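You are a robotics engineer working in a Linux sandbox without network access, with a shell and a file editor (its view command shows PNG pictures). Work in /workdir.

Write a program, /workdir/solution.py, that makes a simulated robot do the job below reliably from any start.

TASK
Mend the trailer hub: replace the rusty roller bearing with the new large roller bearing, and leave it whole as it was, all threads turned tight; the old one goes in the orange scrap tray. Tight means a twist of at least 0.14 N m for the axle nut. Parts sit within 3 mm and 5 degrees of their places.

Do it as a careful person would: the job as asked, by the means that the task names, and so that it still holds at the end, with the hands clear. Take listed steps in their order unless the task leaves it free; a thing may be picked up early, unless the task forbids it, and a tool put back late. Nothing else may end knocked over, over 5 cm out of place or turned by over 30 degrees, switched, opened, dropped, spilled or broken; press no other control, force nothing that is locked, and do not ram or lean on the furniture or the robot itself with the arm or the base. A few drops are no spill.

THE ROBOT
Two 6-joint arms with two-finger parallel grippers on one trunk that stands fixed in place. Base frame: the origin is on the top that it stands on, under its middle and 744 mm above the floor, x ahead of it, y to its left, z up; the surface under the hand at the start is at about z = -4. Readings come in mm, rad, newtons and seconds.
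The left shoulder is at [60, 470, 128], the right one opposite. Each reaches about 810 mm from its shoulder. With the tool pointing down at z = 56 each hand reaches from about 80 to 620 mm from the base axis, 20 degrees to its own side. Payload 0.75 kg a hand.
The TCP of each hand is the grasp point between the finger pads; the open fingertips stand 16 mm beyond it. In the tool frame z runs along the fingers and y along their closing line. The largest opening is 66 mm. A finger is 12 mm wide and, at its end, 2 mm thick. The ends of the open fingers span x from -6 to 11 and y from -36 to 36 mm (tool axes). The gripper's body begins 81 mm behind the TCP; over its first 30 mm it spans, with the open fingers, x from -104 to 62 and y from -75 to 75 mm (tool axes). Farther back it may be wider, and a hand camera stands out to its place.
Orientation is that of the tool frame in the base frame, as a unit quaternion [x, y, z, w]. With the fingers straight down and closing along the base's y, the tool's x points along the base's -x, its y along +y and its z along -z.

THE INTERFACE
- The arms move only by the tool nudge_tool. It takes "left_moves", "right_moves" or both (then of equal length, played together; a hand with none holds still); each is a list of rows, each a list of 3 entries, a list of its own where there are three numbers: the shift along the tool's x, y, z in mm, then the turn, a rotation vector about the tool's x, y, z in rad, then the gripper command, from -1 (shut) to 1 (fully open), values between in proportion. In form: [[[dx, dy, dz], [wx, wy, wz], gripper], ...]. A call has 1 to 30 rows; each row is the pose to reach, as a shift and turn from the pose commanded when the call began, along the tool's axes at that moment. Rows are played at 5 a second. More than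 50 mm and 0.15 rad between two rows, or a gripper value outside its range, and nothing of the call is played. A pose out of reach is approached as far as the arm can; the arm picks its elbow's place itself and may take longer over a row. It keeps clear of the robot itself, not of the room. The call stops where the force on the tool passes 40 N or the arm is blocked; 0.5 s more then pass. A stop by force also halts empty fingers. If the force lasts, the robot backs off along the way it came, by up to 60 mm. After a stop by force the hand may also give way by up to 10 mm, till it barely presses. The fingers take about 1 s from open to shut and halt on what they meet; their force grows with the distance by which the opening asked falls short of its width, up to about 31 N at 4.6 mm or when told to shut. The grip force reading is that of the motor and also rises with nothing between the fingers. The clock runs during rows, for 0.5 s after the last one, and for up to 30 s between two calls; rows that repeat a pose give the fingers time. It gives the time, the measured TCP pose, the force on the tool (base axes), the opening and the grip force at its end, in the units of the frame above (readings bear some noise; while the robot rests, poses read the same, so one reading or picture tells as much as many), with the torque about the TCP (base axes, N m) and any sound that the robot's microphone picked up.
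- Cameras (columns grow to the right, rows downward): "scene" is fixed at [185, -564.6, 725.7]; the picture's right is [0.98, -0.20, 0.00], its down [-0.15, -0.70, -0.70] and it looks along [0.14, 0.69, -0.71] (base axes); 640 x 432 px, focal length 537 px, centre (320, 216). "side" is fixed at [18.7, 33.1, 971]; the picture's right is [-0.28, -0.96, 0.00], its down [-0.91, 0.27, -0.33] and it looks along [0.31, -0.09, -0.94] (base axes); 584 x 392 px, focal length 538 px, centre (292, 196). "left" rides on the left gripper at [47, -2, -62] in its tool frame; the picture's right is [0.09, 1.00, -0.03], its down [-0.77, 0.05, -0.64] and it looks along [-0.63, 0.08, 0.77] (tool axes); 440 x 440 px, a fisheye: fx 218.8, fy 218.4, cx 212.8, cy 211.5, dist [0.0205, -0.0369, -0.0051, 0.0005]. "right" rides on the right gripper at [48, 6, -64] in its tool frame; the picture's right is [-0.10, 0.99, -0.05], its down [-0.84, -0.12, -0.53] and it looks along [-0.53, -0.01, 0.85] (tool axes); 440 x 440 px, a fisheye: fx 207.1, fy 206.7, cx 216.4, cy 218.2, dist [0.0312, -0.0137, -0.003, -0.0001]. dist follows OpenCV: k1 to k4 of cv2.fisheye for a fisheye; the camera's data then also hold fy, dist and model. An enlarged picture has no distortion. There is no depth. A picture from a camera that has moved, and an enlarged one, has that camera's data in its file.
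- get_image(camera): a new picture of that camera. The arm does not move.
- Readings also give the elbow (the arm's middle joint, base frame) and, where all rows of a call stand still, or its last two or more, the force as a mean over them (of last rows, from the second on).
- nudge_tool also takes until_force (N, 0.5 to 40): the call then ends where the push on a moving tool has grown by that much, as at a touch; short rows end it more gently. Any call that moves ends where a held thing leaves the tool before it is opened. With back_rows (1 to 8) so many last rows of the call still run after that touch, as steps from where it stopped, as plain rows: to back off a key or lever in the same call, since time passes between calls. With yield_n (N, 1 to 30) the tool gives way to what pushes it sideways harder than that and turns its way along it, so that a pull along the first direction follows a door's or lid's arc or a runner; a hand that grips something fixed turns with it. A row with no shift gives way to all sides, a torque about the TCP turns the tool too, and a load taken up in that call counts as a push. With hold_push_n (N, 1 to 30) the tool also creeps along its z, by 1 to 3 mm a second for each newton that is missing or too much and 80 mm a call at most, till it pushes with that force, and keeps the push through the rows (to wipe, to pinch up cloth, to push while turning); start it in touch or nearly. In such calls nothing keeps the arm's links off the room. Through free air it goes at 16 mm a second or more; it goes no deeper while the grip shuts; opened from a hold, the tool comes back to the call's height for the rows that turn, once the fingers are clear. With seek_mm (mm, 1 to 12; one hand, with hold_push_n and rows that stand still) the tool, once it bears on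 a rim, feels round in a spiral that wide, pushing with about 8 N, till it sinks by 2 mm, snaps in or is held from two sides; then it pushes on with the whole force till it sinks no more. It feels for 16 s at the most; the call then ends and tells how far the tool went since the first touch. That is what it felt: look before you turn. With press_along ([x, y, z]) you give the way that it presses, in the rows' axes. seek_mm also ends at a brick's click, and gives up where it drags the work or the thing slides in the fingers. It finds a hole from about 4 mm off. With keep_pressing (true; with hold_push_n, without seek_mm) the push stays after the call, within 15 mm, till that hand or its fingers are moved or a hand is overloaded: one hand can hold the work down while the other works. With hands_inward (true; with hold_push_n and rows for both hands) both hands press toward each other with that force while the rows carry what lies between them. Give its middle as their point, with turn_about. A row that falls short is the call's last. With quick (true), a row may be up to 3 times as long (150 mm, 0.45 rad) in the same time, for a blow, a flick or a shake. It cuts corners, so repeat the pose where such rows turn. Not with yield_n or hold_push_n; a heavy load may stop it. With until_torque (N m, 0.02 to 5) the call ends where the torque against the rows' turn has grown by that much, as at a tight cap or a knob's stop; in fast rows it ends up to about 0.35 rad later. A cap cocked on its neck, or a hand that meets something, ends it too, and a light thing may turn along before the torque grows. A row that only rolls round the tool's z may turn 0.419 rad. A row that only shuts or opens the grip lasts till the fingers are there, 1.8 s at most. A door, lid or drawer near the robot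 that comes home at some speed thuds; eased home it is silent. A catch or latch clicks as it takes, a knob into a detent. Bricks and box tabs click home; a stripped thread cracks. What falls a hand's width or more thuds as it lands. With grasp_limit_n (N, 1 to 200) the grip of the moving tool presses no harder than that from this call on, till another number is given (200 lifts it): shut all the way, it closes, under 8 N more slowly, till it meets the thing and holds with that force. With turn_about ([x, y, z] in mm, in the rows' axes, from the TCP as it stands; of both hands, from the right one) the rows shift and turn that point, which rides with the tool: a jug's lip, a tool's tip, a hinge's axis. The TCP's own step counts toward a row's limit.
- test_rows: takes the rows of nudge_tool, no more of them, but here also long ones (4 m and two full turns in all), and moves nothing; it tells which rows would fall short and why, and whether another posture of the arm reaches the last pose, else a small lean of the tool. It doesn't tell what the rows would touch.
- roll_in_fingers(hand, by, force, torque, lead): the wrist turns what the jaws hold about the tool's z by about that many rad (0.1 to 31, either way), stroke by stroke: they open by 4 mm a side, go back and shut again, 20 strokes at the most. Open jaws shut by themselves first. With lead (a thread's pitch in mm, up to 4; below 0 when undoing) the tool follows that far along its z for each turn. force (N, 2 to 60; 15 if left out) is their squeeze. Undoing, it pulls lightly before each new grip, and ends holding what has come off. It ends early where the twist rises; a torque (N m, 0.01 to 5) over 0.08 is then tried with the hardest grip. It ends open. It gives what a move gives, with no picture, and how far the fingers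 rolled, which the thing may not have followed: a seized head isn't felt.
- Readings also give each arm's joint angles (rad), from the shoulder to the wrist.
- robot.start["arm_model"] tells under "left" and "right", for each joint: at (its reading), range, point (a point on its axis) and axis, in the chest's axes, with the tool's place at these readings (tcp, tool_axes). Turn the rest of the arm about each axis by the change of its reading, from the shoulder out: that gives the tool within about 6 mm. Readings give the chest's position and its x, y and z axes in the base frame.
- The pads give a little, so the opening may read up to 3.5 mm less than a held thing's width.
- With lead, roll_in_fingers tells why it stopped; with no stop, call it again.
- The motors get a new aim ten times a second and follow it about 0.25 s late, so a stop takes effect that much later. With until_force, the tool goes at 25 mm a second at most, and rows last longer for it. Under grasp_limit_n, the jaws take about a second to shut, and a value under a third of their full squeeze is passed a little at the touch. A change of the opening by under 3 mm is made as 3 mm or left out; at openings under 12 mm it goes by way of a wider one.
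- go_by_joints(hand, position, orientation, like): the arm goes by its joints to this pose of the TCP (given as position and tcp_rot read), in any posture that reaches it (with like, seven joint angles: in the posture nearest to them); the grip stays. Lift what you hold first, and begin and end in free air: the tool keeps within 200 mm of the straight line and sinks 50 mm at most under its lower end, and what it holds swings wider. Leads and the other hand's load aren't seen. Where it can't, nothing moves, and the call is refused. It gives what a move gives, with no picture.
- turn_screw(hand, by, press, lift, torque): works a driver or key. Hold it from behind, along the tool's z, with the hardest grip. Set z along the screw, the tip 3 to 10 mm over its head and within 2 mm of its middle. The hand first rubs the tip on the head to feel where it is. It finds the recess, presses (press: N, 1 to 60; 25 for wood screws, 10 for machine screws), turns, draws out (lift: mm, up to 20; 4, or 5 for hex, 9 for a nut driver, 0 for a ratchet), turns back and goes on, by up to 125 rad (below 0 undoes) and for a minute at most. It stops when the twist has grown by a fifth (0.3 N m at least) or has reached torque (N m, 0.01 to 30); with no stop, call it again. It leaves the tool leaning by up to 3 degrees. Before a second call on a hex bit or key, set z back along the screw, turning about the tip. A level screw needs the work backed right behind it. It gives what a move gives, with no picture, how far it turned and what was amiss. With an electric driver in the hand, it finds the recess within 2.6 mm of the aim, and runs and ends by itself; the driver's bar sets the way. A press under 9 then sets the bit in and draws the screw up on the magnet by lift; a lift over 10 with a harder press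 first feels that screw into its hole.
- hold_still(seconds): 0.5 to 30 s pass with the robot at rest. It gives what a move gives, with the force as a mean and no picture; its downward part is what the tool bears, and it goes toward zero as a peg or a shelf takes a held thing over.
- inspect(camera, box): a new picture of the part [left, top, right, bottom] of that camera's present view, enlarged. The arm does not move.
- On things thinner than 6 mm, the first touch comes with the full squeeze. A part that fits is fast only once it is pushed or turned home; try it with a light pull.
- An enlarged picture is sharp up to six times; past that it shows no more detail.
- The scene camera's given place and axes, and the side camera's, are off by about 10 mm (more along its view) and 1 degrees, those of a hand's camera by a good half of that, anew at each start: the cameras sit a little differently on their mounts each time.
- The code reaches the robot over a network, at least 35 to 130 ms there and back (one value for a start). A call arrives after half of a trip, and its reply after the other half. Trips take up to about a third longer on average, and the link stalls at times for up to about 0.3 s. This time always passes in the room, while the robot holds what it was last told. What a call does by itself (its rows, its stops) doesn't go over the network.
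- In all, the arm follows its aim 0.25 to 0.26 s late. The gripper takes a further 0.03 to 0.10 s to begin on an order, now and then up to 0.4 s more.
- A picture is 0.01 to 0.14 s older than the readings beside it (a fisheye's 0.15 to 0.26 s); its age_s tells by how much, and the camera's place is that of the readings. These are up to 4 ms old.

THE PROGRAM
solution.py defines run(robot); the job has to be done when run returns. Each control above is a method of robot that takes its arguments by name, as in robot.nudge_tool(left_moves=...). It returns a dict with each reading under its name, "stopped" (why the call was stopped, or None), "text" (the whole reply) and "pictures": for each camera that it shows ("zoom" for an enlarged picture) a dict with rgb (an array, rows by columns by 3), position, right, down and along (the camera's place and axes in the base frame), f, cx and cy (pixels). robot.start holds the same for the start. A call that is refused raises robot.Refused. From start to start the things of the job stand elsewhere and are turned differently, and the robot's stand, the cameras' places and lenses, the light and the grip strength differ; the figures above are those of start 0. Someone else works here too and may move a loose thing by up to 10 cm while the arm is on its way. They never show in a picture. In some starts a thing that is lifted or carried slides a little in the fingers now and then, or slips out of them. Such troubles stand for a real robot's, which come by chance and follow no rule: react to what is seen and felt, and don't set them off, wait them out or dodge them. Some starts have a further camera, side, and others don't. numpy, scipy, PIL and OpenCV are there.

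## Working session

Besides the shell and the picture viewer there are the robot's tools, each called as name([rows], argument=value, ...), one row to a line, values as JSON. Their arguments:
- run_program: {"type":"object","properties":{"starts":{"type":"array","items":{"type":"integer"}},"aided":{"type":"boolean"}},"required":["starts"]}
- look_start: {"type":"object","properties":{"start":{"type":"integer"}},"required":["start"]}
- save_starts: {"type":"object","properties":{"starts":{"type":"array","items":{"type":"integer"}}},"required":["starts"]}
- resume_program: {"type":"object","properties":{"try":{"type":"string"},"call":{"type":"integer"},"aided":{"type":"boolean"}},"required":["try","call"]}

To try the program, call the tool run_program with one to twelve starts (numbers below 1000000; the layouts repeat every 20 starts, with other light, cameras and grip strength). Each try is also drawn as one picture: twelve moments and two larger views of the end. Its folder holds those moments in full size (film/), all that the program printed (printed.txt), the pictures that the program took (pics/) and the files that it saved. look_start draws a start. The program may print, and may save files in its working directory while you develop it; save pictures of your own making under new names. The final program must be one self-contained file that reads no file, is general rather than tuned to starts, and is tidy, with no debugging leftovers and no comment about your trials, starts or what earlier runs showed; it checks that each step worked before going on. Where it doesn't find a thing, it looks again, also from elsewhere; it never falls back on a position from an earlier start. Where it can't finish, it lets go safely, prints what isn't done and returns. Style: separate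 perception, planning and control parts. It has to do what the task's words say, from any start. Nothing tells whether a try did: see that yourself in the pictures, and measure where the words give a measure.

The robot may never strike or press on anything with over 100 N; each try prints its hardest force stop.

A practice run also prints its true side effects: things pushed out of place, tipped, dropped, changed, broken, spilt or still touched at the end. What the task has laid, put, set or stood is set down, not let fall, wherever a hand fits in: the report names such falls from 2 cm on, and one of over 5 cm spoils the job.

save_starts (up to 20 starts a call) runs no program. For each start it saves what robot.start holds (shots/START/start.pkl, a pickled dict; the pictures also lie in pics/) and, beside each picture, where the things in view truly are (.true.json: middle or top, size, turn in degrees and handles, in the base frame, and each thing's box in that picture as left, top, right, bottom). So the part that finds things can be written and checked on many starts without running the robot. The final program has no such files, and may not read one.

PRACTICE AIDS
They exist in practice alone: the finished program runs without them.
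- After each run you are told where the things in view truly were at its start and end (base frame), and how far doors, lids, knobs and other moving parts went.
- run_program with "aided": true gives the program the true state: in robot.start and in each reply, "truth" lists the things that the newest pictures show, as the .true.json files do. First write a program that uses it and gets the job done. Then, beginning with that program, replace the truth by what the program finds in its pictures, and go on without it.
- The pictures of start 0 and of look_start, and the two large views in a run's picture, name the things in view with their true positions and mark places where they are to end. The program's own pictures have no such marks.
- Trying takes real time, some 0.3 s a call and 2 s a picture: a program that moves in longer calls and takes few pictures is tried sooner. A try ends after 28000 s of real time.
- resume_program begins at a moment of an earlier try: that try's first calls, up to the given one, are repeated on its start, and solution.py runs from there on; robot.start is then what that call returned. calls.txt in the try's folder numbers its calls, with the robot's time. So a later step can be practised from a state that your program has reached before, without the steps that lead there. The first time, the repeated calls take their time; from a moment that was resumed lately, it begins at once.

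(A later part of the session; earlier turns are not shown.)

```bash
cd /workdir && ls && wc -l src/* && cat build.py && cat devhooks.py && cat exph.py
```

```text
brief.sh
build.py
devhooks.py
devlib.py
exp.py
exph.py
last.sh
pics
runs
shots
solution.py
src
start0
tools
view
  135 src/10_geometry.py
  201 src/20_views.py
  186 src/30_shapes.py
  250 src/50_control.py
  772 total
"""build.py final | build.py exp.py [runs/xxx/state_N.pkl]"""
import sys,glob,base64,zlib,re
src=''.join(open(f).read() for f in sorted(glob.glob('src/*.py')))
if sys.argv[1]=='final':
    src=''.join(l for l in src.splitlines(True) if not l.rstrip().endswith('#DBG')).rstrip()+'\n'
else:
    src+='\n'+open('devhooks.py').read()+open(sys.argv[1]).read()
    if len(sys.argv)>2:
        src+=f"\nSTATE_N={re.findall(r'state_(\d+)',sys.argv[2])[0]}\nSTATE={base64.b64encode(zlib.compress(open(sys.argv[2],'rb').read()))!r}\n"
open('solution.py','w').write(src);compile(src,'solution.py','exec');print(len(src),'bytes')
# ---- development only ----
import pickle, base64, zlib, io, traceback, sys
np.set_printoptions(precision=2,suppress=True,linewidth=220)
DEV={'n':0,'views':[],'robot':None,'verbose':True}
class _P(pickle.Pickler):
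    def persistent_id(s,o):
        if o is DEV['robot']: return 'robot'
        if isinstance(o,type) and globals().get(o.__name__) is o and o.__module__==Pose.__module__: return 'class:'+o.__name__
class _U(pickle.Unpickler):
    def persistent_load(s,p): return DEV['robot'] if p=='robot' else globals()[p[6:]]
def dumps(o):
    b=io.BytesIO();_P(b).dump(o);return b.getvalue()
def loads(b): return _U(io.BytesIO(b)).load()
def dump(name,o): open(name,'wb').write(dumps(o))
def resumed(robot):
    DEV['robot']=robot
    if globals().get('STATE'):
        DEV['n']=STATE_N
        return loads(zlib.decompress(base64.b64decode(STATE)))
def checkpoint(o,tag=''):
    dump(f"state_{DEV['n']}.pkl",o);print('CHECKPOINT',DEV['n'],tag)
_call=Rig.call
def _dev_call(s,name,**kw):
    r=_call(s,name,**kw);DEV['n']+=1;DEV['last']=r
    DEV.setdefault('log',[]).append((DEV['n'],name,kw,{k:v for k,v in r.items() if k!='pictures'},{h:(a.aim.copy(),a.q.copy()) for h,a in s.arms.items()}))
    if 'left_position' in r and name!='hold_still':
        for h,a in s.arms.items():
            if h+'_moves' in kw or kw.get('hand')==h:
                P=a.pose;extra={k:v for k,v in r.items() if not k.startswith(('left_','right_','chest')) and 'joints allow' not in k and not k.startswith('stopped in') and k not in('text','t','pictures','truth','stops so far') and v is not None}
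                if extra.get('stopped'): extra['stopped']=extra['stopped'].split('): ',1)[-1].split(';')[0][:70]
                if (DEV['verbose'] and not DEV.get('trim')) or extra: print(f"  [{DEV['n']}] {r['t']} {h[0]} {name[:5]}{len(kw.get(h+'_moves',[]))} p={np.round(P.p,1)} ax={np.round(np.degrees(P.axis[:2]),1)} q6={a.q[5]:.2f} F={np.round(a.force).astype(int)} Tz={a.torque[2]} w={a.opening} g={r[h+'_gripper_force']}",extra or '')
    return r
Rig.call=_dev_call
_look=Rig.look
def _dev_look(s,*a,**k):
    v=_look(s,*a,**k);v.n=DEV['n'];v.truth=DEV['last'].get('truth');v.name=a[0];DEV['views'].append(v);return v
Rig.look=_dev_look
def truth(v,*names):
    for t in (v['truth'] if isinstance(v,dict) else v.truth) or []:
        if names and t['name'] in names: return t
    if not names: print('   TRUTH',' | '.join(f"{t['name'].replace(' roller bearing','')} {t.get('centre')} z{t.get('foot_top_z')} d{t['size'][0]} y{t.get('yaw')} t{t.get('tilt')}" for t in (v['truth'] if isinstance(v,dict) else v.truth) or [] if not any(k in t['name'] for k in('fuse','leaflet','scrap'))).replace('.0','').replace(', ',','))
def run(robot):
    try: experiment(robot,resumed(robot))
    except Exception: traceback.print_exc(file=sys.stdout)
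    dump('views.pkl',DEV['views']);dump('log.pkl',DEV.get('log'))
    print('.'*10+'\n'*3200)

def ball(c,r): return np.array(c)+r*np.vstack([np.eye(3),-np.eye(3)])

_trim=Rig.trim
def _dev_trim(s,arm,place,point=np.zeros(3),*a,**k):
    n=DEV['n'];DEV['trim']=1;r=_trim(s,arm,place,point,*a,**k);DEV['trim']=0
    if DEV['verbose'] and DEV['n']>n: print(f"     trim {DEV['n']-n} miss",np.round(arm.pose.apply(point)-place,1))
    return r
Rig.trim=_dev_trim
class H:
    def __init__(s,rig,hand,c):
        s.rig=rig;s.A=rig.arms[hand];s.c=np.array(c,float);s.hd=s.A.bearing_to(c);s.hand=hand
    def at(s,z,yaw=0,p=None,x=3.4,lean=0):
        p=s.c if p is None else p;R=turn(yaw*UP)@tool_axes(s.A.bearing_to(p),lean)
        return Pose(np.r_[p[:2],z]-R@[x,0,FINGERTIP],R)
    def see(s,z=115,r=32,p=None):
        v=s.rig.look(s.hand,ball((s.c if p is None else np.r_[p[:2],0])+[0,0,z],r));truth(v);return v
    def pull(s,Fs=(10,20,28,36)):
        A=s.A;z0=A.pose.p[2];aim0=A.aim.copy();J=A.chain.forward(A.q+A.offsets)[1]
        per=J[2]/1000/np.array([43,350,250,78,37,10.4])
        for F in Fs:
            if s.rig.play({A:[A.aim+(aim0+per*F-A.aim)*k for k in (.4,.8,1)]}): break
            if A.pose.p[2]>z0+6: return True
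        s.rig.play({A:[(A.aim+aim0)/2,aim0]})
    def roll(s,to,rise=0,step=0.14,x=3.4,**kw):
        A=s.A;by=-SIDE[s.hand]*A.q[5]-to;n=int(np.ceil(abs(by)/step));P=A.pose;R0=turn_onto(P.axis,-UP)@P.R;path=[A.q]
        for k in range(1,n+1):
            R=turn(by*k/n*UP)@R0;path.append(A.joints_for(Pose(np.r_[s.c[:2],P.p[2]+rise*k/n]-R[:,0]*x,R),path[-1]))
        return s.rig.play({A:A.aims_along(path[1:])[0]},**kw)
```

```bash
cd /workdir && cat src/10_geometry.py src/50_control.py
```

```text
import itertools
from dataclasses import dataclass, field

import cv2
import numpy as np
from scipy.spatial.transform import Rotation

# =============================================================================
# Geometry and kinematics
# =============================================================================

UP = np.array([0.0, 0.0, 1.0])
HANDS = ("left", "right")
SIDE = {"left": 1.0, "right": -1.0}
FULL_OPENING = 66.0
FINGERTIP = 16.4  # how far the fingertips stand beyond the TCP
PAD_MIDDLE = 3.4  # where the fingertips' middle lies along the tool's x


class Failure(Exception):
    """A step that cannot be brought to its end."""


def unit(v):
    v = np.asarray(v, float)
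    return v / (np.linalg.norm(v, axis=-1, keepdims=True) + 1e-12)


def turn(rotation_vector):
    return Rotation.from_rotvec(rotation_vector).as_matrix()


def turn_of(matrix):
    return Rotation.from_matrix(matrix).as_rotvec()


def turn_onto(a, b):
    """The shortest rotation that takes direction a to direction b."""
    normal = np.cross(a, b)
    return turn(unit(normal) * np.arctan2(np.linalg.norm(normal), np.dot(a, b)))


def angle_between(a, b):
    return float(np.arctan2(np.linalg.norm(np.cross(a, b)), np.dot(a, b)))


def wrapped(angle, period=2 * np.pi):
    return (angle + period / 2) % period - period / 2


@dataclass
class Pose:
    p: np.ndarray
    R: np.ndarray = field(default_factory=lambda: np.eye(3))

    def __post_init__(self):
        self.p = np.array(self.p, float)

    def __matmul__(self, other):
        return Pose(self.p + self.R @ other.p, self.R @ other.R)

    def inverse(self):
        return Pose(-self.R.T @ self.p, self.R.T)

    def apply(self, points):
        return np.asarray(points, float) @ self.R.T + self.p

    def shifted(self, by):
        return Pose(self.p + by, self.R)

    def at_height(self, z):
        return Pose([self.p[0], self.p[1], z], self.R)

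    def toward(self, other, part):
        return Pose(self.p + part * (other.p - self.p),
                    turn(part * turn_of(other.R @ self.R.T)) @ self.R)

    @property
    def axis(self):
        return self.R[:, 2]


def nearest_rotation(matrix):
    u, _, vt = np.linalg.svd(matrix)
    return u @ vt


class Chain:
    """The six turning joints of one arm, as the robot's own model gives them."""

    def __init__(self, model, chest):
        self.joints = [j for j, (low, high) in enumerate(model["range"]) if high > low]
        self.reference = np.array(model["at"])[self.joints]
        self.limits = np.array(model["range"])[self.joints]
        self.points = np.array(model["point"])[self.joints] + chest
        self.axes = unit(np.array(model["axis"])[self.joints])
        self.tool = Pose(np.array(model["tcp"]) + chest,
                         nearest_rotation(np.array(model["tool_axes"]).T))
        self.shoulder = self.points[1]

    def forward(self, q):
        """The tool's pose and the Jacobian at these joint angles."""
        link, points, axes = Pose(np.zeros(3)), [], []
        turns = turn(self.axes * (q - self.reference)[:, None])
        for point, axis, R in zip(self.points, self.axes, turns):
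            points.append(link.apply(point))
            axes.append(link.R @ axis)
            link = link @ Pose(point - R @ point, R)
        tool = link @ self.tool
        return tool, np.vstack([np.cross(axes, tool.p - np.array(points)).T, np.array(axes).T])

    def solve(self, goal, q):
        """Joint angles near q that give the pose, or None if it is out of reach."""
        q = np.array(q, float)
        for _ in range(40):
            tool, jacobian = self.forward(q)
            miss = np.r_[goal.p - tool.p, turn_of(goal.R @ tool.R.T)]
            if np.abs(miss[:3]).max() < 1e-3 and np.abs(miss[3:]).max() < 1e-5:
                return q
            step = np.linalg.lstsq(jacobian, miss, rcond=None)[0]
            q += step * min(1.0, 0.4 / np.abs(step).max())
        return None


def gauss_newton(residual, x, rounds, step=1e-3):
    """Minimise the squares of residual(x); gives x and its covariance."""
    x = np.array(x, float)
    for _ in range(rounds):
        r = residual(x)
        jacobian = np.array([(residual(x + step * e) - r) / step for e in np.eye(len(x))]).T
        covariance = np.linalg.inv(jacobian.T @ jacobian + 1e-9 * np.eye(len(x)))
        x -= covariance @ jacobian.T @ r
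    return x, covariance


# =============================================================================
# Control: the arms
# =============================================================================


def tool_axes(heading, lean=0.0, sway=0.0):
    """Fingers down, the camera facing `heading`; `lean` swings the fingertips that way."""
    return turn(heading * UP) @ turn([sway, 0, 0]) @ turn([0, -lean, 0]) @ np.diag([-1.0, 1.0, -1.0])


class Arm:
    """What is known of one arm: its readings, its errors and what it was last told."""

    def __init__(self, hand, start):
        self.hand = hand
        self.chain = Chain(start["arm_model"][hand], np.array(start["chest position"]))
        self.given_mount = self.chain.tool.inverse() @ View(start["pictures"][hand]).pose
        self.offsets, self.mount, self.shift = np.zeros(6), self.given_mount, np.zeros(3)
        self.learnt_leads = np.zeros((2, 6))
        self.read(start)
        self.asked_opening = self.opening
        self.aim = self.q.copy()

    def read(self, reply):
        name = self.hand + "_"
        q = np.array(reply[name + "joint angles"])[self.chain.joints]
        tool, jacobian = self.chain.forward(q)
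        axes = Rotation.from_quat(reply[name + "tcp_rot"]).as_matrix()
        miss = np.r_[reply[name + "position"] - tool.p, turn_of(axes @ tool.R.T)]
        trust = np.repeat([0.004, 0.8], 3)
        self.q = q + np.linalg.lstsq(np.vstack([trust[:, None] * jacobian, np.eye(6)]),
                                     np.r_[trust * miss, np.zeros(6)], rcond=None)[0]
        self.opening = reply[name + "gripper_width"]
        self.force = np.array(reply[name + "wrist_force"])
        self.torque = np.array(reply[name + "torque"])

    def pose_at(self, q):
        return self.chain.forward(q + self.offsets)[0].shifted(self.shift)

    @property
    def pose(self):
        """Where the tool truly is."""
        return self.pose_at(self.q)

    def joints_for(self, pose, near=None, elbow=0.29):
        """The readings at which the tool truly has this pose; None if it is out of reach."""
        q = self.chain.solve(pose.shifted(-self.shift), (self.q if near is None else near) + self.offsets)
        if q is None:
            return None
        q -= self.offsets
        low, high = self.chain.limits.T
        return q if q[2] > elbow and np.all((q > low + 0.03) & (q < high - 0.03)) else None

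    def bearing_to(self, point):
        x, y = (np.asarray(point)[:2] - self.chain.shoulder[:2])
        return np.arctan2(y, x)

    def leads(self, q):
        """How far each joint's aim must lead it against friction and weight (back, forth)."""
        reach = np.linalg.norm((self.chain.forward(q)[0].p - self.chain.shoulder)[:2])
        usual = [[-2.5, -0.085 * reach, -13, -2, -3, -2], [2.5, 4 - 0.02 * reach, 0, 2, 3, 2]]
        return np.array(usual) / 1000 + self.learnt_leads

    def aims_along(self, path):
        """Joint aims that take the sticking joints along a path, and each joint's last way."""
        aims, aim, q, ways = [], self.aim.copy(), self.q.copy(), np.full(6, -1)
        for wanted in path:
            moving = np.abs(wanted - q) > 0.0007
            ways[moving] = (wanted > q)[moving]
            q[moving] = wanted[moving]
            aim = np.where(moving, wanted + self.leads(wanted)[ways, np.arange(6)], aim)
            aims.append(aim)
        return aims, ways

    def learn_leads(self, ways, before):
        change = self.aim - self.q - self.leads(self.q)
        for joint, way in enumerate(ways):
            if way >= 0 and abs(self.q[joint] - before[joint]) > 0.004:
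                self.learnt_leads[way, joint] += 0.3 * change[way, joint]
                self.learnt_leads[1 - way, joint] += 0.15 * change[way, joint]

    def rows(self, aims):
        origin = self.chain.forward(self.aim)[0].inverse()
        steps = [origin @ self.chain.forward(aim)[0] for aim in aims]
        grip = float(np.clip(2 * self.asked_opening / FULL_OPENING - 1, -1, 1))
        return [[step.p.tolist(), turn_of(step.R).tolist(), grip] for step in steps]

    def straight_path(self, goal, pace):
        """Joint angles along the straight way to the goal, easing in and out."""
        begin = self.pose
        length = max(np.linalg.norm(goal.p - begin.p) / pace,
                     np.linalg.norm(turn_of(goal.R @ begin.R.T)) / 0.1)
        steps = np.ones(int(np.ceil(length + 1e-6)))
        if length > 0.5:
            steps = np.r_[0.5, steps[1:], 0.5, 0.2]
        path = [self.q]
        for part in np.cumsum(steps) / steps.sum():
            path.append(self.joints_for(begin.toward(goal, part), path[-1], min(0.26, self.q[2] - 0.02)))
            if path[-1] is None:
                raise Failure(f"the {self.hand} hand cannot reach {np.round(goal.p)}")
        return path[1:]


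class Rig:
    """Moves the arms and takes pictures, all in true (calibrated) poses."""

    def __init__(self, robot):
        self.robot = robot
        self.arms = {hand: Arm(hand, robot.start) for hand in HANDS}
        self.lenses = {name: View(picture) for name, picture in robot.start["pictures"].items()}
        self.at_rest = True

    def call(self, name, **arguments):
        reply = getattr(self.robot, name)(**arguments)
        if "left_position" in reply:
            for arm in self.arms.values():
                arm.read(reply)
        return reply

    def play(self, aims, **options):
        """Send joint aims ({arm: [aim, ...]}) as rows. Gives why it stopped, or None."""
        count = max(map(len, aims.values()))
        for first in range(0, count, 30):
            rows = range(first, min(first + 30, count))
            chunk = {arm: [own[min(k, len(own) - 1)] for k in rows] for arm, own in aims.items()}
            moves = {arm.hand + "_moves": arm.rows(own) for arm, own in chunk.items()}
            stopped = self.call("nudge_tool", **moves, **options)["stopped"]
            self.at_rest = False
            for arm, own in chunk.items():
                arm.aim = arm.q.copy() if stopped else own[-1]
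            if stopped:
                return stopped
        return None

    def glide(self, goals, pace=30.0, free=True):
        """Move tools ({arm: pose}) straight. `free` tells that they touch nothing at the end."""
        plans = {arm: arm.aims_along(arm.straight_path(goal, pace)) for arm, goal in goals.items()}
        before = {arm: arm.q for arm in goals}
        stopped = self.play({arm: aims for arm, (aims, _) in plans.items()})
        if free and not stopped:
            for arm, (_, ways) in plans.items():
                arm.learn_leads(ways, before[arm])
        return stopped

    def reach(self, arm, goal, pace=30.0, point=np.zeros(3), within=0.7, height=1.5):
        """Move a tool through free air, and correct it until its point is in place."""
        if not self.glide({arm: goal}, pace):
            self.trim(arm, goal.apply(point), point, within, height)

    def trim(self, arm, place, point=np.zeros(3), within=0.5, height=1.0, tries=14):
        """Edge a point of the tool to a place by the three joints that take the finest steps."""
        for _ in range(tries):
            tool = arm.pose
            miss = place - tool.apply(point)
            if np.linalg.norm(miss[:2]) < within and abs(miss[2]) < height:
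                return True
            jacobian = arm.chain.forward(arm.q + arm.offsets)[1]
            rates = jacobian[:3] + np.cross(jacobian[3:].T, tool.R @ point).T
            step = np.zeros(6)
            if abs(miss[2]) < height:
                step[[0, 4]] = np.linalg.solve(rates[:2, [0, 4]], miss[:2])
            else:
                step[[0, 2, 4]] = np.linalg.solve(rates[:, [0, 2, 4]], miss)
            step *= np.abs(step) * np.linalg.norm(rates, axis=0) > within / 2
            step *= min(0.7, 0.03 / (np.abs(step).max() + 1e-9))
            leads = arm.leads(arm.q)
            taut = arm.q + leads.mean(0) + 0.25 * np.sign(step) * np.ptp(leads, axis=0)
            aim = np.where((taut - arm.aim) * step > 0, taut, arm.aim) + step
            if self.play({arm: [aim]}):
                break
        return False

    def restate_aim(self, arm):
        """Tell the arm in free air to stay, so that its aim is exactly known again."""
        aim = arm.q + (arm.leads(arm.q) - arm.learnt_leads).mean(0)
        pose = arm.chain.forward(aim)[0]
        self.call("go_by_joints", hand=arm.hand, position=pose.p.tolist(),
                  orientation=Rotation.from_matrix(pose.R).as_quat().tolist(),
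                  like=np.insert(aim, 2, 0.0).tolist())
        arm.aim, arm.learnt_leads, self.at_rest = aim, np.zeros((2, 6)), False

    def set_fingers(self, arm, opening, **options):
        arm.asked_opening = min(opening, FULL_OPENING)
        self.play({arm: [arm.aim] * 2}, **options)

    def lens(self, camera):
        """The camera's whole view as it now stands, without a new picture."""
        view = self.lenses[camera]
        if camera in self.arms:
            arm = self.arms[camera]
            view.tool, view.opening = arm.pose, arm.opening
            view.pose = view.tool @ arm.mount
        return view

    def look(self, camera, around=None):
        """A picture with its true pose; an enlarged one if points to show are given."""
        if not self.at_rest:
            self.call("hold_still", seconds=0.6)
            self.at_rest = True
        if around is None:
            view = View(self.call("get_image", camera=camera)["pictures"][camera])
        else:
            whole = self.lens(camera)
            pixels = whole.project(around)
            low = np.clip(np.floor(pixels.min(0)), 0, whole.size - 24)
            high = np.clip(np.ceil(pixels.max(0)), low + 24, whole.size)
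            box = [int(v) for v in np.r_[low, high]]
            view = View(self.call("inspect", camera=camera, box=box)["pictures"]["zoom"])
        if camera in self.arms:
            arm = self.arms[camera]
            correction = arm.pose @ arm.chain.forward(arm.q)[0].inverse()
            view.tool = correction @ view.pose @ arm.given_mount.inverse()
            view.pose, view.opening = view.tool @ arm.mount, arm.opening
        return view


# Poses of the right hand for the calibration (the left takes them mirrored, one later):
# x, distance from the middle, z, heading, lean and sway in degrees.
SURVEY = [(300, 110, 200, 0, 0, 0), (300, 260, 250, 60, 20, 0), (200, 110, 215, 0, 28, 0),
          (250, 250, 200, -55, 0, 0), (300, 120, 200, -25, -18, 0), (330, 260, 200, 100, 0, 0),
          (260, 110, 210, 30, 0, 18), (200, 250, 210, 10, 12, -20), (270, 120, 205, -50, 8, 12),
          (340, 260, 200, 45, -16, 0), (310, 120, 205, 55, 22, 0), (290, 250, 215, -10, 5, 22)]


def calibrate(rig):
    """Look at the room from many poses and work out where the hands truly are."""
    arms = list(rig.arms.values())
    calibration = Calibration({arm.hand: arm.given_mount for arm in arms})
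    for arm in arms:
        rig.restate_aim(arm)
    for k in range(len(SURVEY)):
        goals = {}
        for arm in arms:
            side = SIDE[arm.hand]
            x, y, z, *angles = SURVEY[(k + (side > 0)) % len(SURVEY)]
            goals[arm] = Pose([x, side * y, z], tool_axes(*np.radians(angles) * [-side, 1, -side]))
        rig.glide(goals)
        for arm in arms:
            view = rig.look(arm.hand)
            calibration.add(Shot(arm.hand, view, arm.chain, arm.chain.solve(view.tool, arm.q)))
    calibration.solve()
    for arm in arms:
        arm.offsets, arm.mount, arm.shift = calibration.result(arm.hand)
    for shot in calibration.shots:
        arm = rig.arms[shot.hand]
        shot.view.tool = arm.pose_at(shot.q)
        shot.view.pose = shot.view.tool @ arm.mount
    return calibration
```

```bash
cd /workdir && cat src/20_views.py src/30_shapes.py
```

```text
# =============================================================================
# Perception: cameras and self-calibration
# =============================================================================


class View:
    """One picture with its lens and its pose in the base frame."""

    def __init__(self, picture):
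        self.rgb = np.ascontiguousarray(picture["rgb"], dtype=np.uint8)
        self.size = np.array(self.rgb.shape[1::-1])
        axes = np.column_stack([picture["right"], picture["down"], picture["along"]])
        self.pose = Pose(picture["position"], nearest_rotation(axes))
        self.focal = np.array([picture["f"], picture.get("fy", picture["f"])], float)
        self.centre = np.array([picture["cx"], picture["cy"]]) - 0.5
        self.dist = picture.get("dist") if picture.get("model") == "fisheye" else None
        self.tool = None     # for a hand's camera: the pose of that hand ...
        self.opening = None  # ... and the opening of its fingers

    def _bend(self, angle):
        return 1 + sum(k * angle ** (2 * i + 2) for i, k in enumerate(self.dist))

    def project(self, points):
        v = (np.asarray(points, float) - self.pose.p) @ self.pose.R
        if self.dist is None:
            return v[..., :2] / np.maximum(v[..., 2:], 1e-3) * self.focal + self.centre
        off = np.linalg.norm(v[..., :2], axis=-1, keepdims=True) + 1e-12
        angle = np.minimum(np.arctan2(off, v[..., 2:]), 1.35)
        return v[..., :2] / off * angle * self._bend(angle) * self.focal + self.centre

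    def own_rays(self, pixels):
        """Directions of the pixels in the camera's own axes."""
        m = (np.asarray(pixels, float) - self.centre) / self.focal
        if self.dist is None:
            return unit(np.concatenate([m, np.ones_like(m[..., :1])], -1))
        bent = angle = np.linalg.norm(m, axis=-1, keepdims=True) + 1e-12
        for _ in range(8):
            angle = np.minimum(bent / self._bend(angle), 1.35)
        return np.concatenate([m / bent * np.sin(angle), np.cos(angle)], -1)

    def rays(self, pixels):
        return self.own_rays(pixels) @ self.pose.R.T

    def on_level(self, pixels, z):
        """Where the pixels' rays meet the level plane at height z."""
        rays = self.rays(pixels)
        return self.pose.p + rays * (z - self.pose.p[2]) / np.minimum(rays[..., 2:], -1e-3)

    def shows(self, points, margin=3):
        """Which points lie in the picture."""
        pixels = self.project(points)
        inside = np.all((pixels >= margin) & (pixels < self.size - margin), axis=-1)
        ahead = unit(np.asarray(points, float) - self.pose.p) @ self.pose.axis > 0.3
        if self.dist is not None:
            inside &= np.linalg.norm(pixels - self.centre, axis=-1) < 0.96 * self.focal[0] - margin
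        return inside & ahead


def sample(image, pixels):
    """Bilinear samples of an image at pixels of any shape (..., 2)."""
    flat = np.asarray(pixels, np.float32).reshape(-1, 2)
    rows = -(-len(flat) // 1024)
    grid = np.zeros((rows * 1024, 2), np.float32)
    grid[:len(flat)] = np.clip(flat, -1, 4000)
    values = cv2.remap(image, grid.reshape(rows, 1024, 2), None, cv2.INTER_LINEAR,
                       borderMode=cv2.BORDER_REPLICATE)
    return values.reshape((-1,) + image.shape[2:])[:len(flat)].reshape(
        np.shape(pixels)[:-1] + image.shape[2:])


def find_features(view):
    """SIFT features of a fisheye picture, found in an angle-true projection of it."""
    size, focal = 760, 330.0

    def directions(pixels):
        m = (pixels - size / 2) / focal
        off = np.linalg.norm(m, axis=-1, keepdims=True) + 1e-9
        angle = 2 * np.arctan(off / 2)
        return np.concatenate([m / off * np.sin(angle), np.cos(angle)], -1)

    far = view.pose.apply(1000 * directions(np.dstack(np.meshgrid(*[np.arange(size)] * 2))))
    grey = cv2.remap(cv2.cvtColor(view.rgb, cv2.COLOR_RGB2GRAY),
                     view.project(far).astype(np.float32), None, cv2.INTER_CUBIC)
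    usable = view.shows(far, 6) & ~behind_fingers(view, far, 8.0)
    sift = cv2.SIFT_create(nfeatures=1200, contrastThreshold=0.012)
    points, descriptors = sift.detectAndCompute(grey, usable.astype(np.uint8))
    if descriptors is None:
        return np.zeros((0, 3)), np.zeros((0, 128), np.float32)
    descriptors = np.sqrt(descriptors / descriptors.sum(1, keepdims=True))
    return directions(np.array([p.pt for p in points]) - 0.25), descriptors


def match_features(a, b):
    """Index pairs of descriptors that are each other's clear best match."""
    if min(len(a), len(b)) < 3:
        return np.zeros(0, int), np.zeros(0, int)
    distance = np.maximum(2 - 2 * a @ b.T, 0)
    best, rows = distance.argmin(1), np.arange(len(a))
    clear = distance[rows, best] < 0.55 * np.partition(distance, 1, axis=1)[:, 1]
    clear &= distance.argmin(0)[best] == rows
    return rows[clear], best[clear]


def behind_fingers(view, points, margin):
    """Which points a hand camera's own fingers may hide. A finger is taken as a wedge."""
    hidden = np.zeros(np.shape(points)[:-1], bool)
    if view.tool is None:
        return hidden
    to_tool = view.tool.inverse()
    eye = to_tool.apply(view.pose.p)
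    ray = to_tool.apply(points) - eye
    for side in (-1, 1):
        tip = np.array([PAD_MIDDLE, side * view.opening / 2, FINGERTIP])
        faces = [([0, -side, 0], 0), ([0, 0, 1], 0), ([0, side, 0.36], 2),
                 ([1, 0, 0.28], 5.2), ([-1, 0, 0.22], 5.2)]
        enter, leave = np.zeros(hidden.shape), np.ones(hidden.shape)
        for normal, reach in faces:
            room = reach + margin - np.dot(eye - tip, normal)
            rate = ray @ np.array(normal, float) + 1e-9
            enter = np.where(rate < 0, np.maximum(enter, room / rate), enter)
            leave = np.where(rate > 0, np.minimum(leave, room / rate), leave)
        hidden |= enter < leave
    return hidden


@dataclass
class Shot:
    """A hand camera's picture with the arm's readings, for the calibration."""
    hand: str
    view: View
    chain: Chain
    q: np.ndarray


class Calibration:
    """Finds the joints' zero errors and the cameras' true mounts from features of the room.

    Per hand the unknowns are six joint offsets, the camera's shift and turn on the
    tool, and a shift of the whole arm, each in units of its likely size.
    """

    SIZES = np.r_[0.006, 0.01, 0.01, 0.06, 0.06, 0.06, [5.0] * 3, [0.006] * 3, [8.0] * 3]

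    def __init__(self, mounts):
        self.given_mounts = mounts
        self.x = np.zeros(2 * len(self.SIZES))
        self.shots, self.features = [], []
        self.pairs, self.rays = np.zeros((0, 2), int), np.zeros((0, 2, 3))
        self.covariance = np.eye(len(self.x))

    def add(self, shot):
        rays, descriptors = find_features(shot.view)
        for k, (other_rays, other_descriptors) in enumerate(self.features):
            if np.linalg.norm(shot.view.pose.p - self.shots[k].view.pose.p) < 25:
                continue
            mine, theirs = match_features(descriptors, other_descriptors)
            if len(mine) >= 12:
                self.pairs = np.vstack([self.pairs, np.tile([len(self.shots), k], (len(mine), 1))])
                self.rays = np.vstack([self.rays, np.stack([rays[mine], other_rays[theirs]], 1)])
        self.shots.append(shot)
        self.features.append((rays, descriptors))

    def result(self, hand, x=None):
        """Joint offsets, camera mount and shift of one arm."""
        own = (self.x if x is None else x).reshape(2, -1)[HANDS.index(hand)] * self.SIZES
        given = self.given_mounts[hand]
        return own[:6], Pose(given.p + own[6:9], turn(own[9:12]) @ given.R), own[12:]

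    def _sight_lines(self, x):
        results = {hand: self.result(hand, x) for hand in HANDS}
        cameras = []
        for shot in self.shots:
            offsets, mount, shift = results[shot.hand]
            cameras.append(shot.chain.forward(shot.q + offsets)[0].shifted(shift) @ mount)
        places = np.array([c.p for c in cameras])[self.pairs]
        axes = np.array([c.R for c in cameras])[self.pairs]
        return places, np.einsum("nkij,nkj->nki", axes, self.rays)

    def _misses(self, x):
        """By what angle each pair of matched sight lines misses meeting."""
        places, rays = self._sight_lines(x)
        base = unit(places[:, 1] - places[:, 0])
        a, b = np.cross(base, rays[:, 0]), np.cross(base, rays[:, 1])
        return np.sum(a * rays[:, 1], 1) / np.sqrt(np.sum(a * a + b * b, 1) + 1e-3)

    def solve(self):
        for spread in (0.05, 0.03, 0.02, 0.01, 0.006, 0.003, 0.002, 0.0015, 0.0015, 0.0015):
            weight = 1 / (1 + (self._misses(self.x) / spread) ** 2) / spread
            self.x, self.covariance = gauss_newton(
                lambda x: np.r_[weight * self._misses(x), x], self.x, 1)

    def room_points(self):
        """The matched features' places, where the two sight lines cross well."""
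        places, rays = self._sight_lines(self.x)
        normal = np.cross(rays[:, 0], rays[:, 1])
        sine = np.linalg.norm(normal, axis=1)
        depth = np.sum(np.cross(places[:, 1] - places[:, 0], rays[:, 1]) * normal, 1) / (sine ** 2 + 1e-9)
        good = (np.abs(self._misses(self.x)) < 0.002) & (sine > 0.15) & (depth > 80)
        return (places[:, 0] + rays[:, 0] * depth[:, None])[good]


# =============================================================================
# Perception: fitting the outlines of turned parts to pictures
# =============================================================================


class Shape:
    """A turned part. Its outline lists (radius, height, marks) once round the section.

    The mark "o" tells that this corner shows as a circle, "|" that the wall from it
    to the next corner shows against the background.
    """

    GRID = 8  # cells per mm of the section's raster

    def __init__(self, outline):
        self.outline = outline
        self.corners = np.array([corner[:2] for corner in outline], float)
        self.radius, self.height = self.corners.max(0)
        section = np.zeros((int(self.height * self.GRID) + 8, int(self.radius * self.GRID) + 4), np.uint8)
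        cv2.fillPoly(section, [np.round(self.corners * self.GRID + [0, 4]).astype(np.int32)], 1)
        self.section = cv2.erode(section, np.ones((5, 5), np.uint8)) > 0

    def contains(self, points):
        rows, columns = self.section.shape
        row = np.clip(np.round(points[..., 2] * self.GRID) + 4, 0, rows - 1)
        column = np.minimum(np.round(np.hypot(points[..., 0], points[..., 1]) * self.GRID), columns - 1)
        return self.section[row.astype(int), column.astype(int)]

    def edges(self, eye):
        """Points on the edges that may show from the eye, and the edges' directions."""
        points, directions = [np.zeros((0, 3))], [np.zeros((0, 3))]
        for k, (r, z, marks) in enumerate(self.outline):
            if "o" in marks:
                angles = np.linspace(0, 2 * np.pi, 60, endpoint=False)
                points.append(ring(r, z, angles))
                directions.append(ring(1, 0, angles + np.pi / 2))
            if "|" in marks:
                r2, z2 = self.corners[(k + 1) % len(self.corners)]
                grazing = (r + (r2 - r) * (eye[2] - z) / (z2 - z)) / max(np.hypot(*eye[:2]), 1e-6)
                for side in (-1, 1) if abs(grazing) < 0.95 else ():
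                    angle = np.arctan2(eye[1], eye[0]) + side * np.arccos(grazing)
                    a, b = ring(r, z, [angle]), ring(r2, z2, [angle])
                    points.append(a + np.linspace(0.15, 0.85, 6)[:, None] * (b - a))
                    directions.append(np.repeat(unit(b - a), 6, axis=0))
        return np.vstack(points), np.vstack(directions)


def ring(radius, z, angles=np.linspace(0, 2 * np.pi, 24, endpoint=False)):
    angles = np.asarray(angles, float)
    return np.column_stack([radius * np.cos(angles), radius * np.sin(angles), np.full(len(angles), z)])


@dataclass
class Body:
    """A shape at a pose (that of the middle of its foot) and at the size of this start."""
    shape: Shape
    pose: Pose
    scale: float

    def place(self, points):
        return self.pose.apply(np.asarray(points, float) * self.scale)

    def own(self, points):
        return self.pose.inverse().apply(points) / self.scale

    def at(self, pose):
        return Body(self.shape, pose, self.scale)

    def hull(self, margin=0.0):
        radius, height = self.shape.radius + margin, self.shape.height
        return self.place(np.vstack([ring(radius, -margin / 2), ring(radius, height + margin / 2)]))


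def in_sight(view, points, bodies):
    """Which points are in the picture and hidden by none of the bodies or fingers."""
    seen = view.shows(points) & ~behind_fingers(view, points, 1.5)
    steps = np.r_[np.arange(0.5, 8, 0.5), np.arange(8, 150, 2.0)]
    to_eye = view.pose.p - points
    distance = np.linalg.norm(to_eye, axis=1)
    way = points[:, None] + unit(to_eye)[:, None] * np.minimum(steps, distance[:, None])[..., None]
    for body in bodies:
        seen &= ~body.shape.contains(body.own(way)).any(1)
    return seen


def visible_edges(view, body, others):
    """The body's edge points that the view shows (own axes), and their normals in the picture."""
    points, directions = body.shape.edges(body.own(view.pose.p))
    seen = in_sight(view, body.place(points), [body] + [b for b in others if b is not body])
    points, directions = points[seen], directions[seen]
    along = unit(view.project(body.place(points + 0.1 * directions)) - view.project(body.place(points)))
    return points, along[:, ::-1] * [1, -1]


def slopes(view, blur):
    """The picture's colour gradients: three channels across, then three down."""
    image = cv2.GaussianBlur(16 * np.sqrt(view.rgb.astype(np.float32) + 8), (0, 0), blur)
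    gain = blur / 3.2
    return [cv2.Sobel(image, cv2.CV_32F, *order, scale=gain) for order in ((1, 0), (0, 1))]


def edge_strength(gradients, pixels, normals):
    """How strongly the picture changes across the edges, less what it does along them."""
    gx, gy = (sample(g, pixels) for g in gradients)
    nx, ny = normals[..., :1].astype(np.float32), normals[..., 1:].astype(np.float32)
    across = np.linalg.norm(gx * nx + gy * ny, axis=-1)
    along = np.linalg.norm(gx * ny - gy * nx, axis=-1)
    return across, np.maximum(across - 2 * along, 0)


def nearest_edges(gradients, pixels, normals, span):
    """The offset along each normal to the likeliest edge, and how sure that edge is (0 to 1)."""
    offsets = np.arange(-np.ceil(span) - 1, np.ceil(span) + 2)
    across, clean = edge_strength(gradients, pixels[:, None] + offsets[:, None] * normals[:, None],
                                  normals[:, None])
    before, here, after = across[:, :-2], across[:, 1:-1], across[:, 2:]
    sureness = ((here >= before) & (here > after)) * clean[:, 1:-1] ** 2 / (clean[:, 1:-1] ** 2 + 50)
    fine = offsets[1:-1] + np.clip(0.5 * (before - after) / np.minimum(before - 2 * here + after, -1e-6), -1, 1)
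    pick = np.arange(len(pixels)), (sureness * np.exp(-(fine / span) ** 2)).argmax(1)
    return fine[pick], sureness[pick]


@dataclass
class Fit:
    x: np.ndarray
    bodies: list
    support: float  # the share of the expected edge points that the pictures show
    spread: np.ndarray


def fit_bodies(views, build, x, doubt, others=(), spans=(6, 4, 3, 2, 2)):
    """Adjust x so that the edges of the bodies build(x) lie on those of the pictures.

    Zero is the expected x, and `doubt` tells how far each entry may lie from it.
    """
    x, doubt = np.array(x, float), np.array(doubt, float)
    gradients = [slopes(view, 1.1) for view in views]
    for span in spans:
        bodies, found = build(x), []
        for (view, gradient), (k, body) in itertools.product(zip(views, gradients), enumerate(bodies)):
            points, normals = visible_edges(view, body, bodies + list(others))
            if len(points):
                pixels = view.project(body.place(points))
                offsets, sureness = nearest_edges(gradient, pixels, normals, span)
                weights = sureness / (1 + (2 * offsets / span) ** 2)
                found.append((view, k, points, normals, pixels + offsets[:, None] * normals, weights,
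                              sureness * (np.abs(offsets) < 2)))
        if not found:
            return Fit(x, bodies, 0.0, doubt)

        def residual(y):
            moved = build(y)
            return np.concatenate([y / doubt] + [
                np.sqrt(weights) * np.sum((view.project(moved[k].place(points)) - goal) * normals, 1) / 2
                for view, k, points, normals, goal, weights, _ in found])

        x, covariance = gauss_newton(residual, x, 2)
    support = np.concatenate([entry[-1] for entry in found])
    return Fit(x, build(x), float(support.sum() / max(len(support), 30)), np.sqrt(np.diag(covariance)))


def best_shifts(views, bodies, shifts, blur, others=(), count=1, apart=3.0):
    """Of many trial shifts of the bodies, those under which their edges show best."""
    scores = np.zeros(len(shifts))
    for view in views:
        gradients = slopes(view, blur)
        for body in bodies:
            points, normals = visible_edges(view, body, list(bodies) + list(others))
            for first in range(0, len(shifts) if len(points) else 0, 1500):
                pixels = view.project(body.place(points) + shifts[first:first + 1500, None])
                clean = edge_strength(gradients, pixels, normals)[1]
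                scores[first:first + 1500] += (clean / (clean + 15)).sum(1)
    best = []
    for _ in range(count):
        best.append(shifts[scores.argmax()])
        scores[np.linalg.norm(shifts - best[-1], axis=1) < apart] = -1
    return best


def lattice(reach, step):
    """Shifts that fill a box with these half sizes."""
    steps = np.broadcast_to(step, 3)
    lines = [np.arange(-np.ceil(r / s), np.ceil(r / s) + 1) * s for r, s in zip(reach, steps)]
    return np.stack(np.meshgrid(*lines), -1).reshape(-1, 3)
```

```bash
cd /workdir && cat exp.py && cat brief.sh last.sh && ls runs tools view && cat tools/show.py tools/env.py && cat tools/hub0.py
```

```text
class H:
    def __init__(s,rig,hand,c):
        s.rig=rig;s.A=rig.arms[hand];s.c=np.array(c,float);s.hd=s.A.bearing_to(c);s.hand=hand
    def at(s,z,yaw=0,p=None,x=3.4,lean=0):
        p=s.c if p is None else p;R=turn(yaw*UP)@tool_axes(s.A.bearing_to(p),lean)
        return Pose(np.r_[p[:2],z]-R@[x,0,FINGERTIP],R)
    def see(s,z=115,r=32,p=None):
        v=s.rig.look(s.hand,ball((s.c if p is None else np.r_[p[:2],0])+[0,0,z],r));truth(v);return v
    def pull(s,Fs=(10,20,28,36)):
        A=s.A;z0=A.pose.p[2];aim0=A.aim.copy();J=A.chain.forward(A.q+A.offsets)[1]
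        per=J[2]/1000/np.array([43,350,250,78,37,10.4])
        for F in Fs:
            if s.rig.play({A:[A.aim+(aim0+per*F-A.aim)*k for k in (.4,.8,1)]}): break
            if A.pose.p[2]>z0+6: return True
        s.rig.play({A:[(A.aim+aim0)/2,aim0]})
    def roll(s,to,rise=0,step=0.14,x=3.4,**kw):
        A=s.A;by=-SIDE[s.hand]*A.q[5]-to;n=int(np.ceil(abs(by)/step));P=A.pose;R0=turn_onto(P.axis,-UP)@P.R;path=[A.q]
        for k in range(1,n+1):
            R=turn(by*k/n*UP)@R0;path.append(A.joints_for(Pose(np.r_[s.c[:2],P.p[2]+rise*k/n]-R[:,0]*x,R),path[-1]))
        return s.rig.play({A:A.aims_along(path[1:])[0]},**kw)
def experiment(robot,rig):
    h=H(rig,'left',[374.1,107,0]);A=h.A
    rig.reach(A,h.at(112),4)
    h.roll(1.5);rig.set_fingers(A,0)
    for to in (1.4,1.0,0,-1.5,-2.7):
        h.roll(to)
        off=h.pull((10,18,24,30,35));h.see()
        if off: break
    if off:
        rig.glide({A:A.pose.at_height(180)},8);h.roll(0);h.see();checkpoint(rig)
bash last.sh $1 | sed 's/large [^|]*|//;s/trailer hub [^|]*|//;s/small [^|]*|//;s/axle washer [^|]*|//'
R=${1:-$(ls -d runs/* | tail -1)}; echo $R; grep -v '^$' $R/printed.txt | sed "s/'name': //; s/'centre'/c/; s/'size'/s/; s/'foot_top_z'/z/; s/\.0\b//g"
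runs:
002_start0
003_start0
004_start3
005_start1
005_start3
005_start7
006_start1
006_start3
006_start5
007_start3
008_start3
009_start3
010_start3
011_start3
012_start3
013_start3
014_start3
015_start3
016_start3
017_start1
018_start5
019_start5
020_start5
021_start1
022_start1
023_start1

tools:
act.py
cal0.py
capz.py
env.py
fing.py
hub0.py
kin.py
kin0.py
lead0.py
ls_truth.py
mont.py
plot.py
sfm.py
sfm0.py
sfm1.py
sfm2.py
show.py
vis.py

view:
a.png
b.png
sfm0.pkl
# show.py [run] first last cols size
exec(open('tools/env.py').read())
a=sys.argv[1:]
R=a.pop(0) if a and a[0].startswith('runs') else sorted(glob.glob('runs/*'))[-1]
V=load(R+'/views.pkl');print(len(V))
sel=eval('np.r_['+a[0]+']') if a and a[0]!='all' else range(len(V))
sel=[k for k in sel if k<len(V)]
sheet([V[k].rgb for k in sel],cols=int(a[1]) if len(a)>1 else 5,size=int(a[2]) if len(a)>2 else 280,labels=[f'{k}:{V[k].n}' for k in sel])
import os
os.environ['OMP_NUM_THREADS']=os.environ['OPENBLAS_NUM_THREADS']='1'
import glob,time
for _f in sorted(glob.glob('src/*.py'))+['devhooks.py']: exec(compile(open(_f).read(),_f,'exec'))
def load(f): return loads(open(f,'rb').read())
def sheet(ims,out='view/a.png',cols=4,labels=None,size=None):
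    ims=[np.ascontiguousarray(i).copy() for i in ims]
    if size: ims=[cv2.resize(i,None,fx=size/max(i.shape[:2]),fy=size/max(i.shape[:2]),interpolation=cv2.INTER_AREA) for i in ims]
    h=max(i.shape[0] for i in ims);w=max(i.shape[1] for i in ims);cols=min(cols,len(ims));M=np.zeros((h*-(-len(ims)//cols),w*cols,3),np.uint8)
    for k,i in enumerate(ims):
        if labels is not None:
            cv2.putText(i,str(labels[k]),(3,14),0,0.45,(0,0,0),3);cv2.putText(i,str(labels[k]),(3,14),0,0.45,(255,255,0),1)
        M[k//cols*h:,k%cols*w:][:i.shape[0],:i.shape[1]]=i
    cv2.imwrite(out,M[...,::-1])
def overlay(v,bodies,others=(),col=(0,255,0),im=None):
    im=v.rgb.copy() if im is None else im
    for b in bodies:
        p,n=visible_edges(v,b,list(bodies)+list(others))
        for u in v.project(b.place(p)): cv2.circle(im,tuple(np.round(u*16).astype(int)),12,col,-1,cv2.LINE_AA,4)
    return im
exec(open('tools/env.py').read())
ims=[]
for s,c in ((3,[332,-76,-1]),(5,[341,-11,-2]),(1,[372,106,-4])):
    V=load(f'runs/006_start{s}/views.pkl')[-5:];c=np.array(c,float);k={3:109,5:108,1:105}[s]/105
    def build(x):
        P=Pose(c+[x[0],x[1],0])
        return [Body(Shape([(0,99,''),(24.6+x[2],99,'|'),(24.6+x[2],127+x[3],'o'),(21.3+x[4],131.5+x[5],'o'),(0,131.5+x[5],'')]),P,k),
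                Body(Shape([(0,54,''),(52.5+x[6],54,''),(52.5+x[6],58+x[7],'o'),(24.6,58+x[7],''),(24.6,96,''),(0,96,'')]),P,k)]
    x=np.zeros(8);sh=best_shifts(V,build(x)[:1],lattice([20,20,10],2),5)[0];x[:2]=sh[:2];x[[3,5]]=sh[2]
    x[7]=best_shifts(V,build(x)[1:],lattice([0,0,14],1),3,build(x)[:1])[0][2]
    F=fit_bodies(V,build,x,[30]*8,spans=(8,6,4,3,2,2,2));print(s,F.support,F.x[:2],F.x[2:]+[24.6,127,21.3,131.5,52.5,58],F.spread)
    for v in V:
        f=fit_bodies([v],lambda y:[b.at(b.pose.shifted(y)) for b in F.bodies],np.zeros(3),[9]*3);print('   ',f.x,f.support)
    ims+=[overlay(v,F.bodies) for v in V[:4]]
sheet(ims[:8])
```

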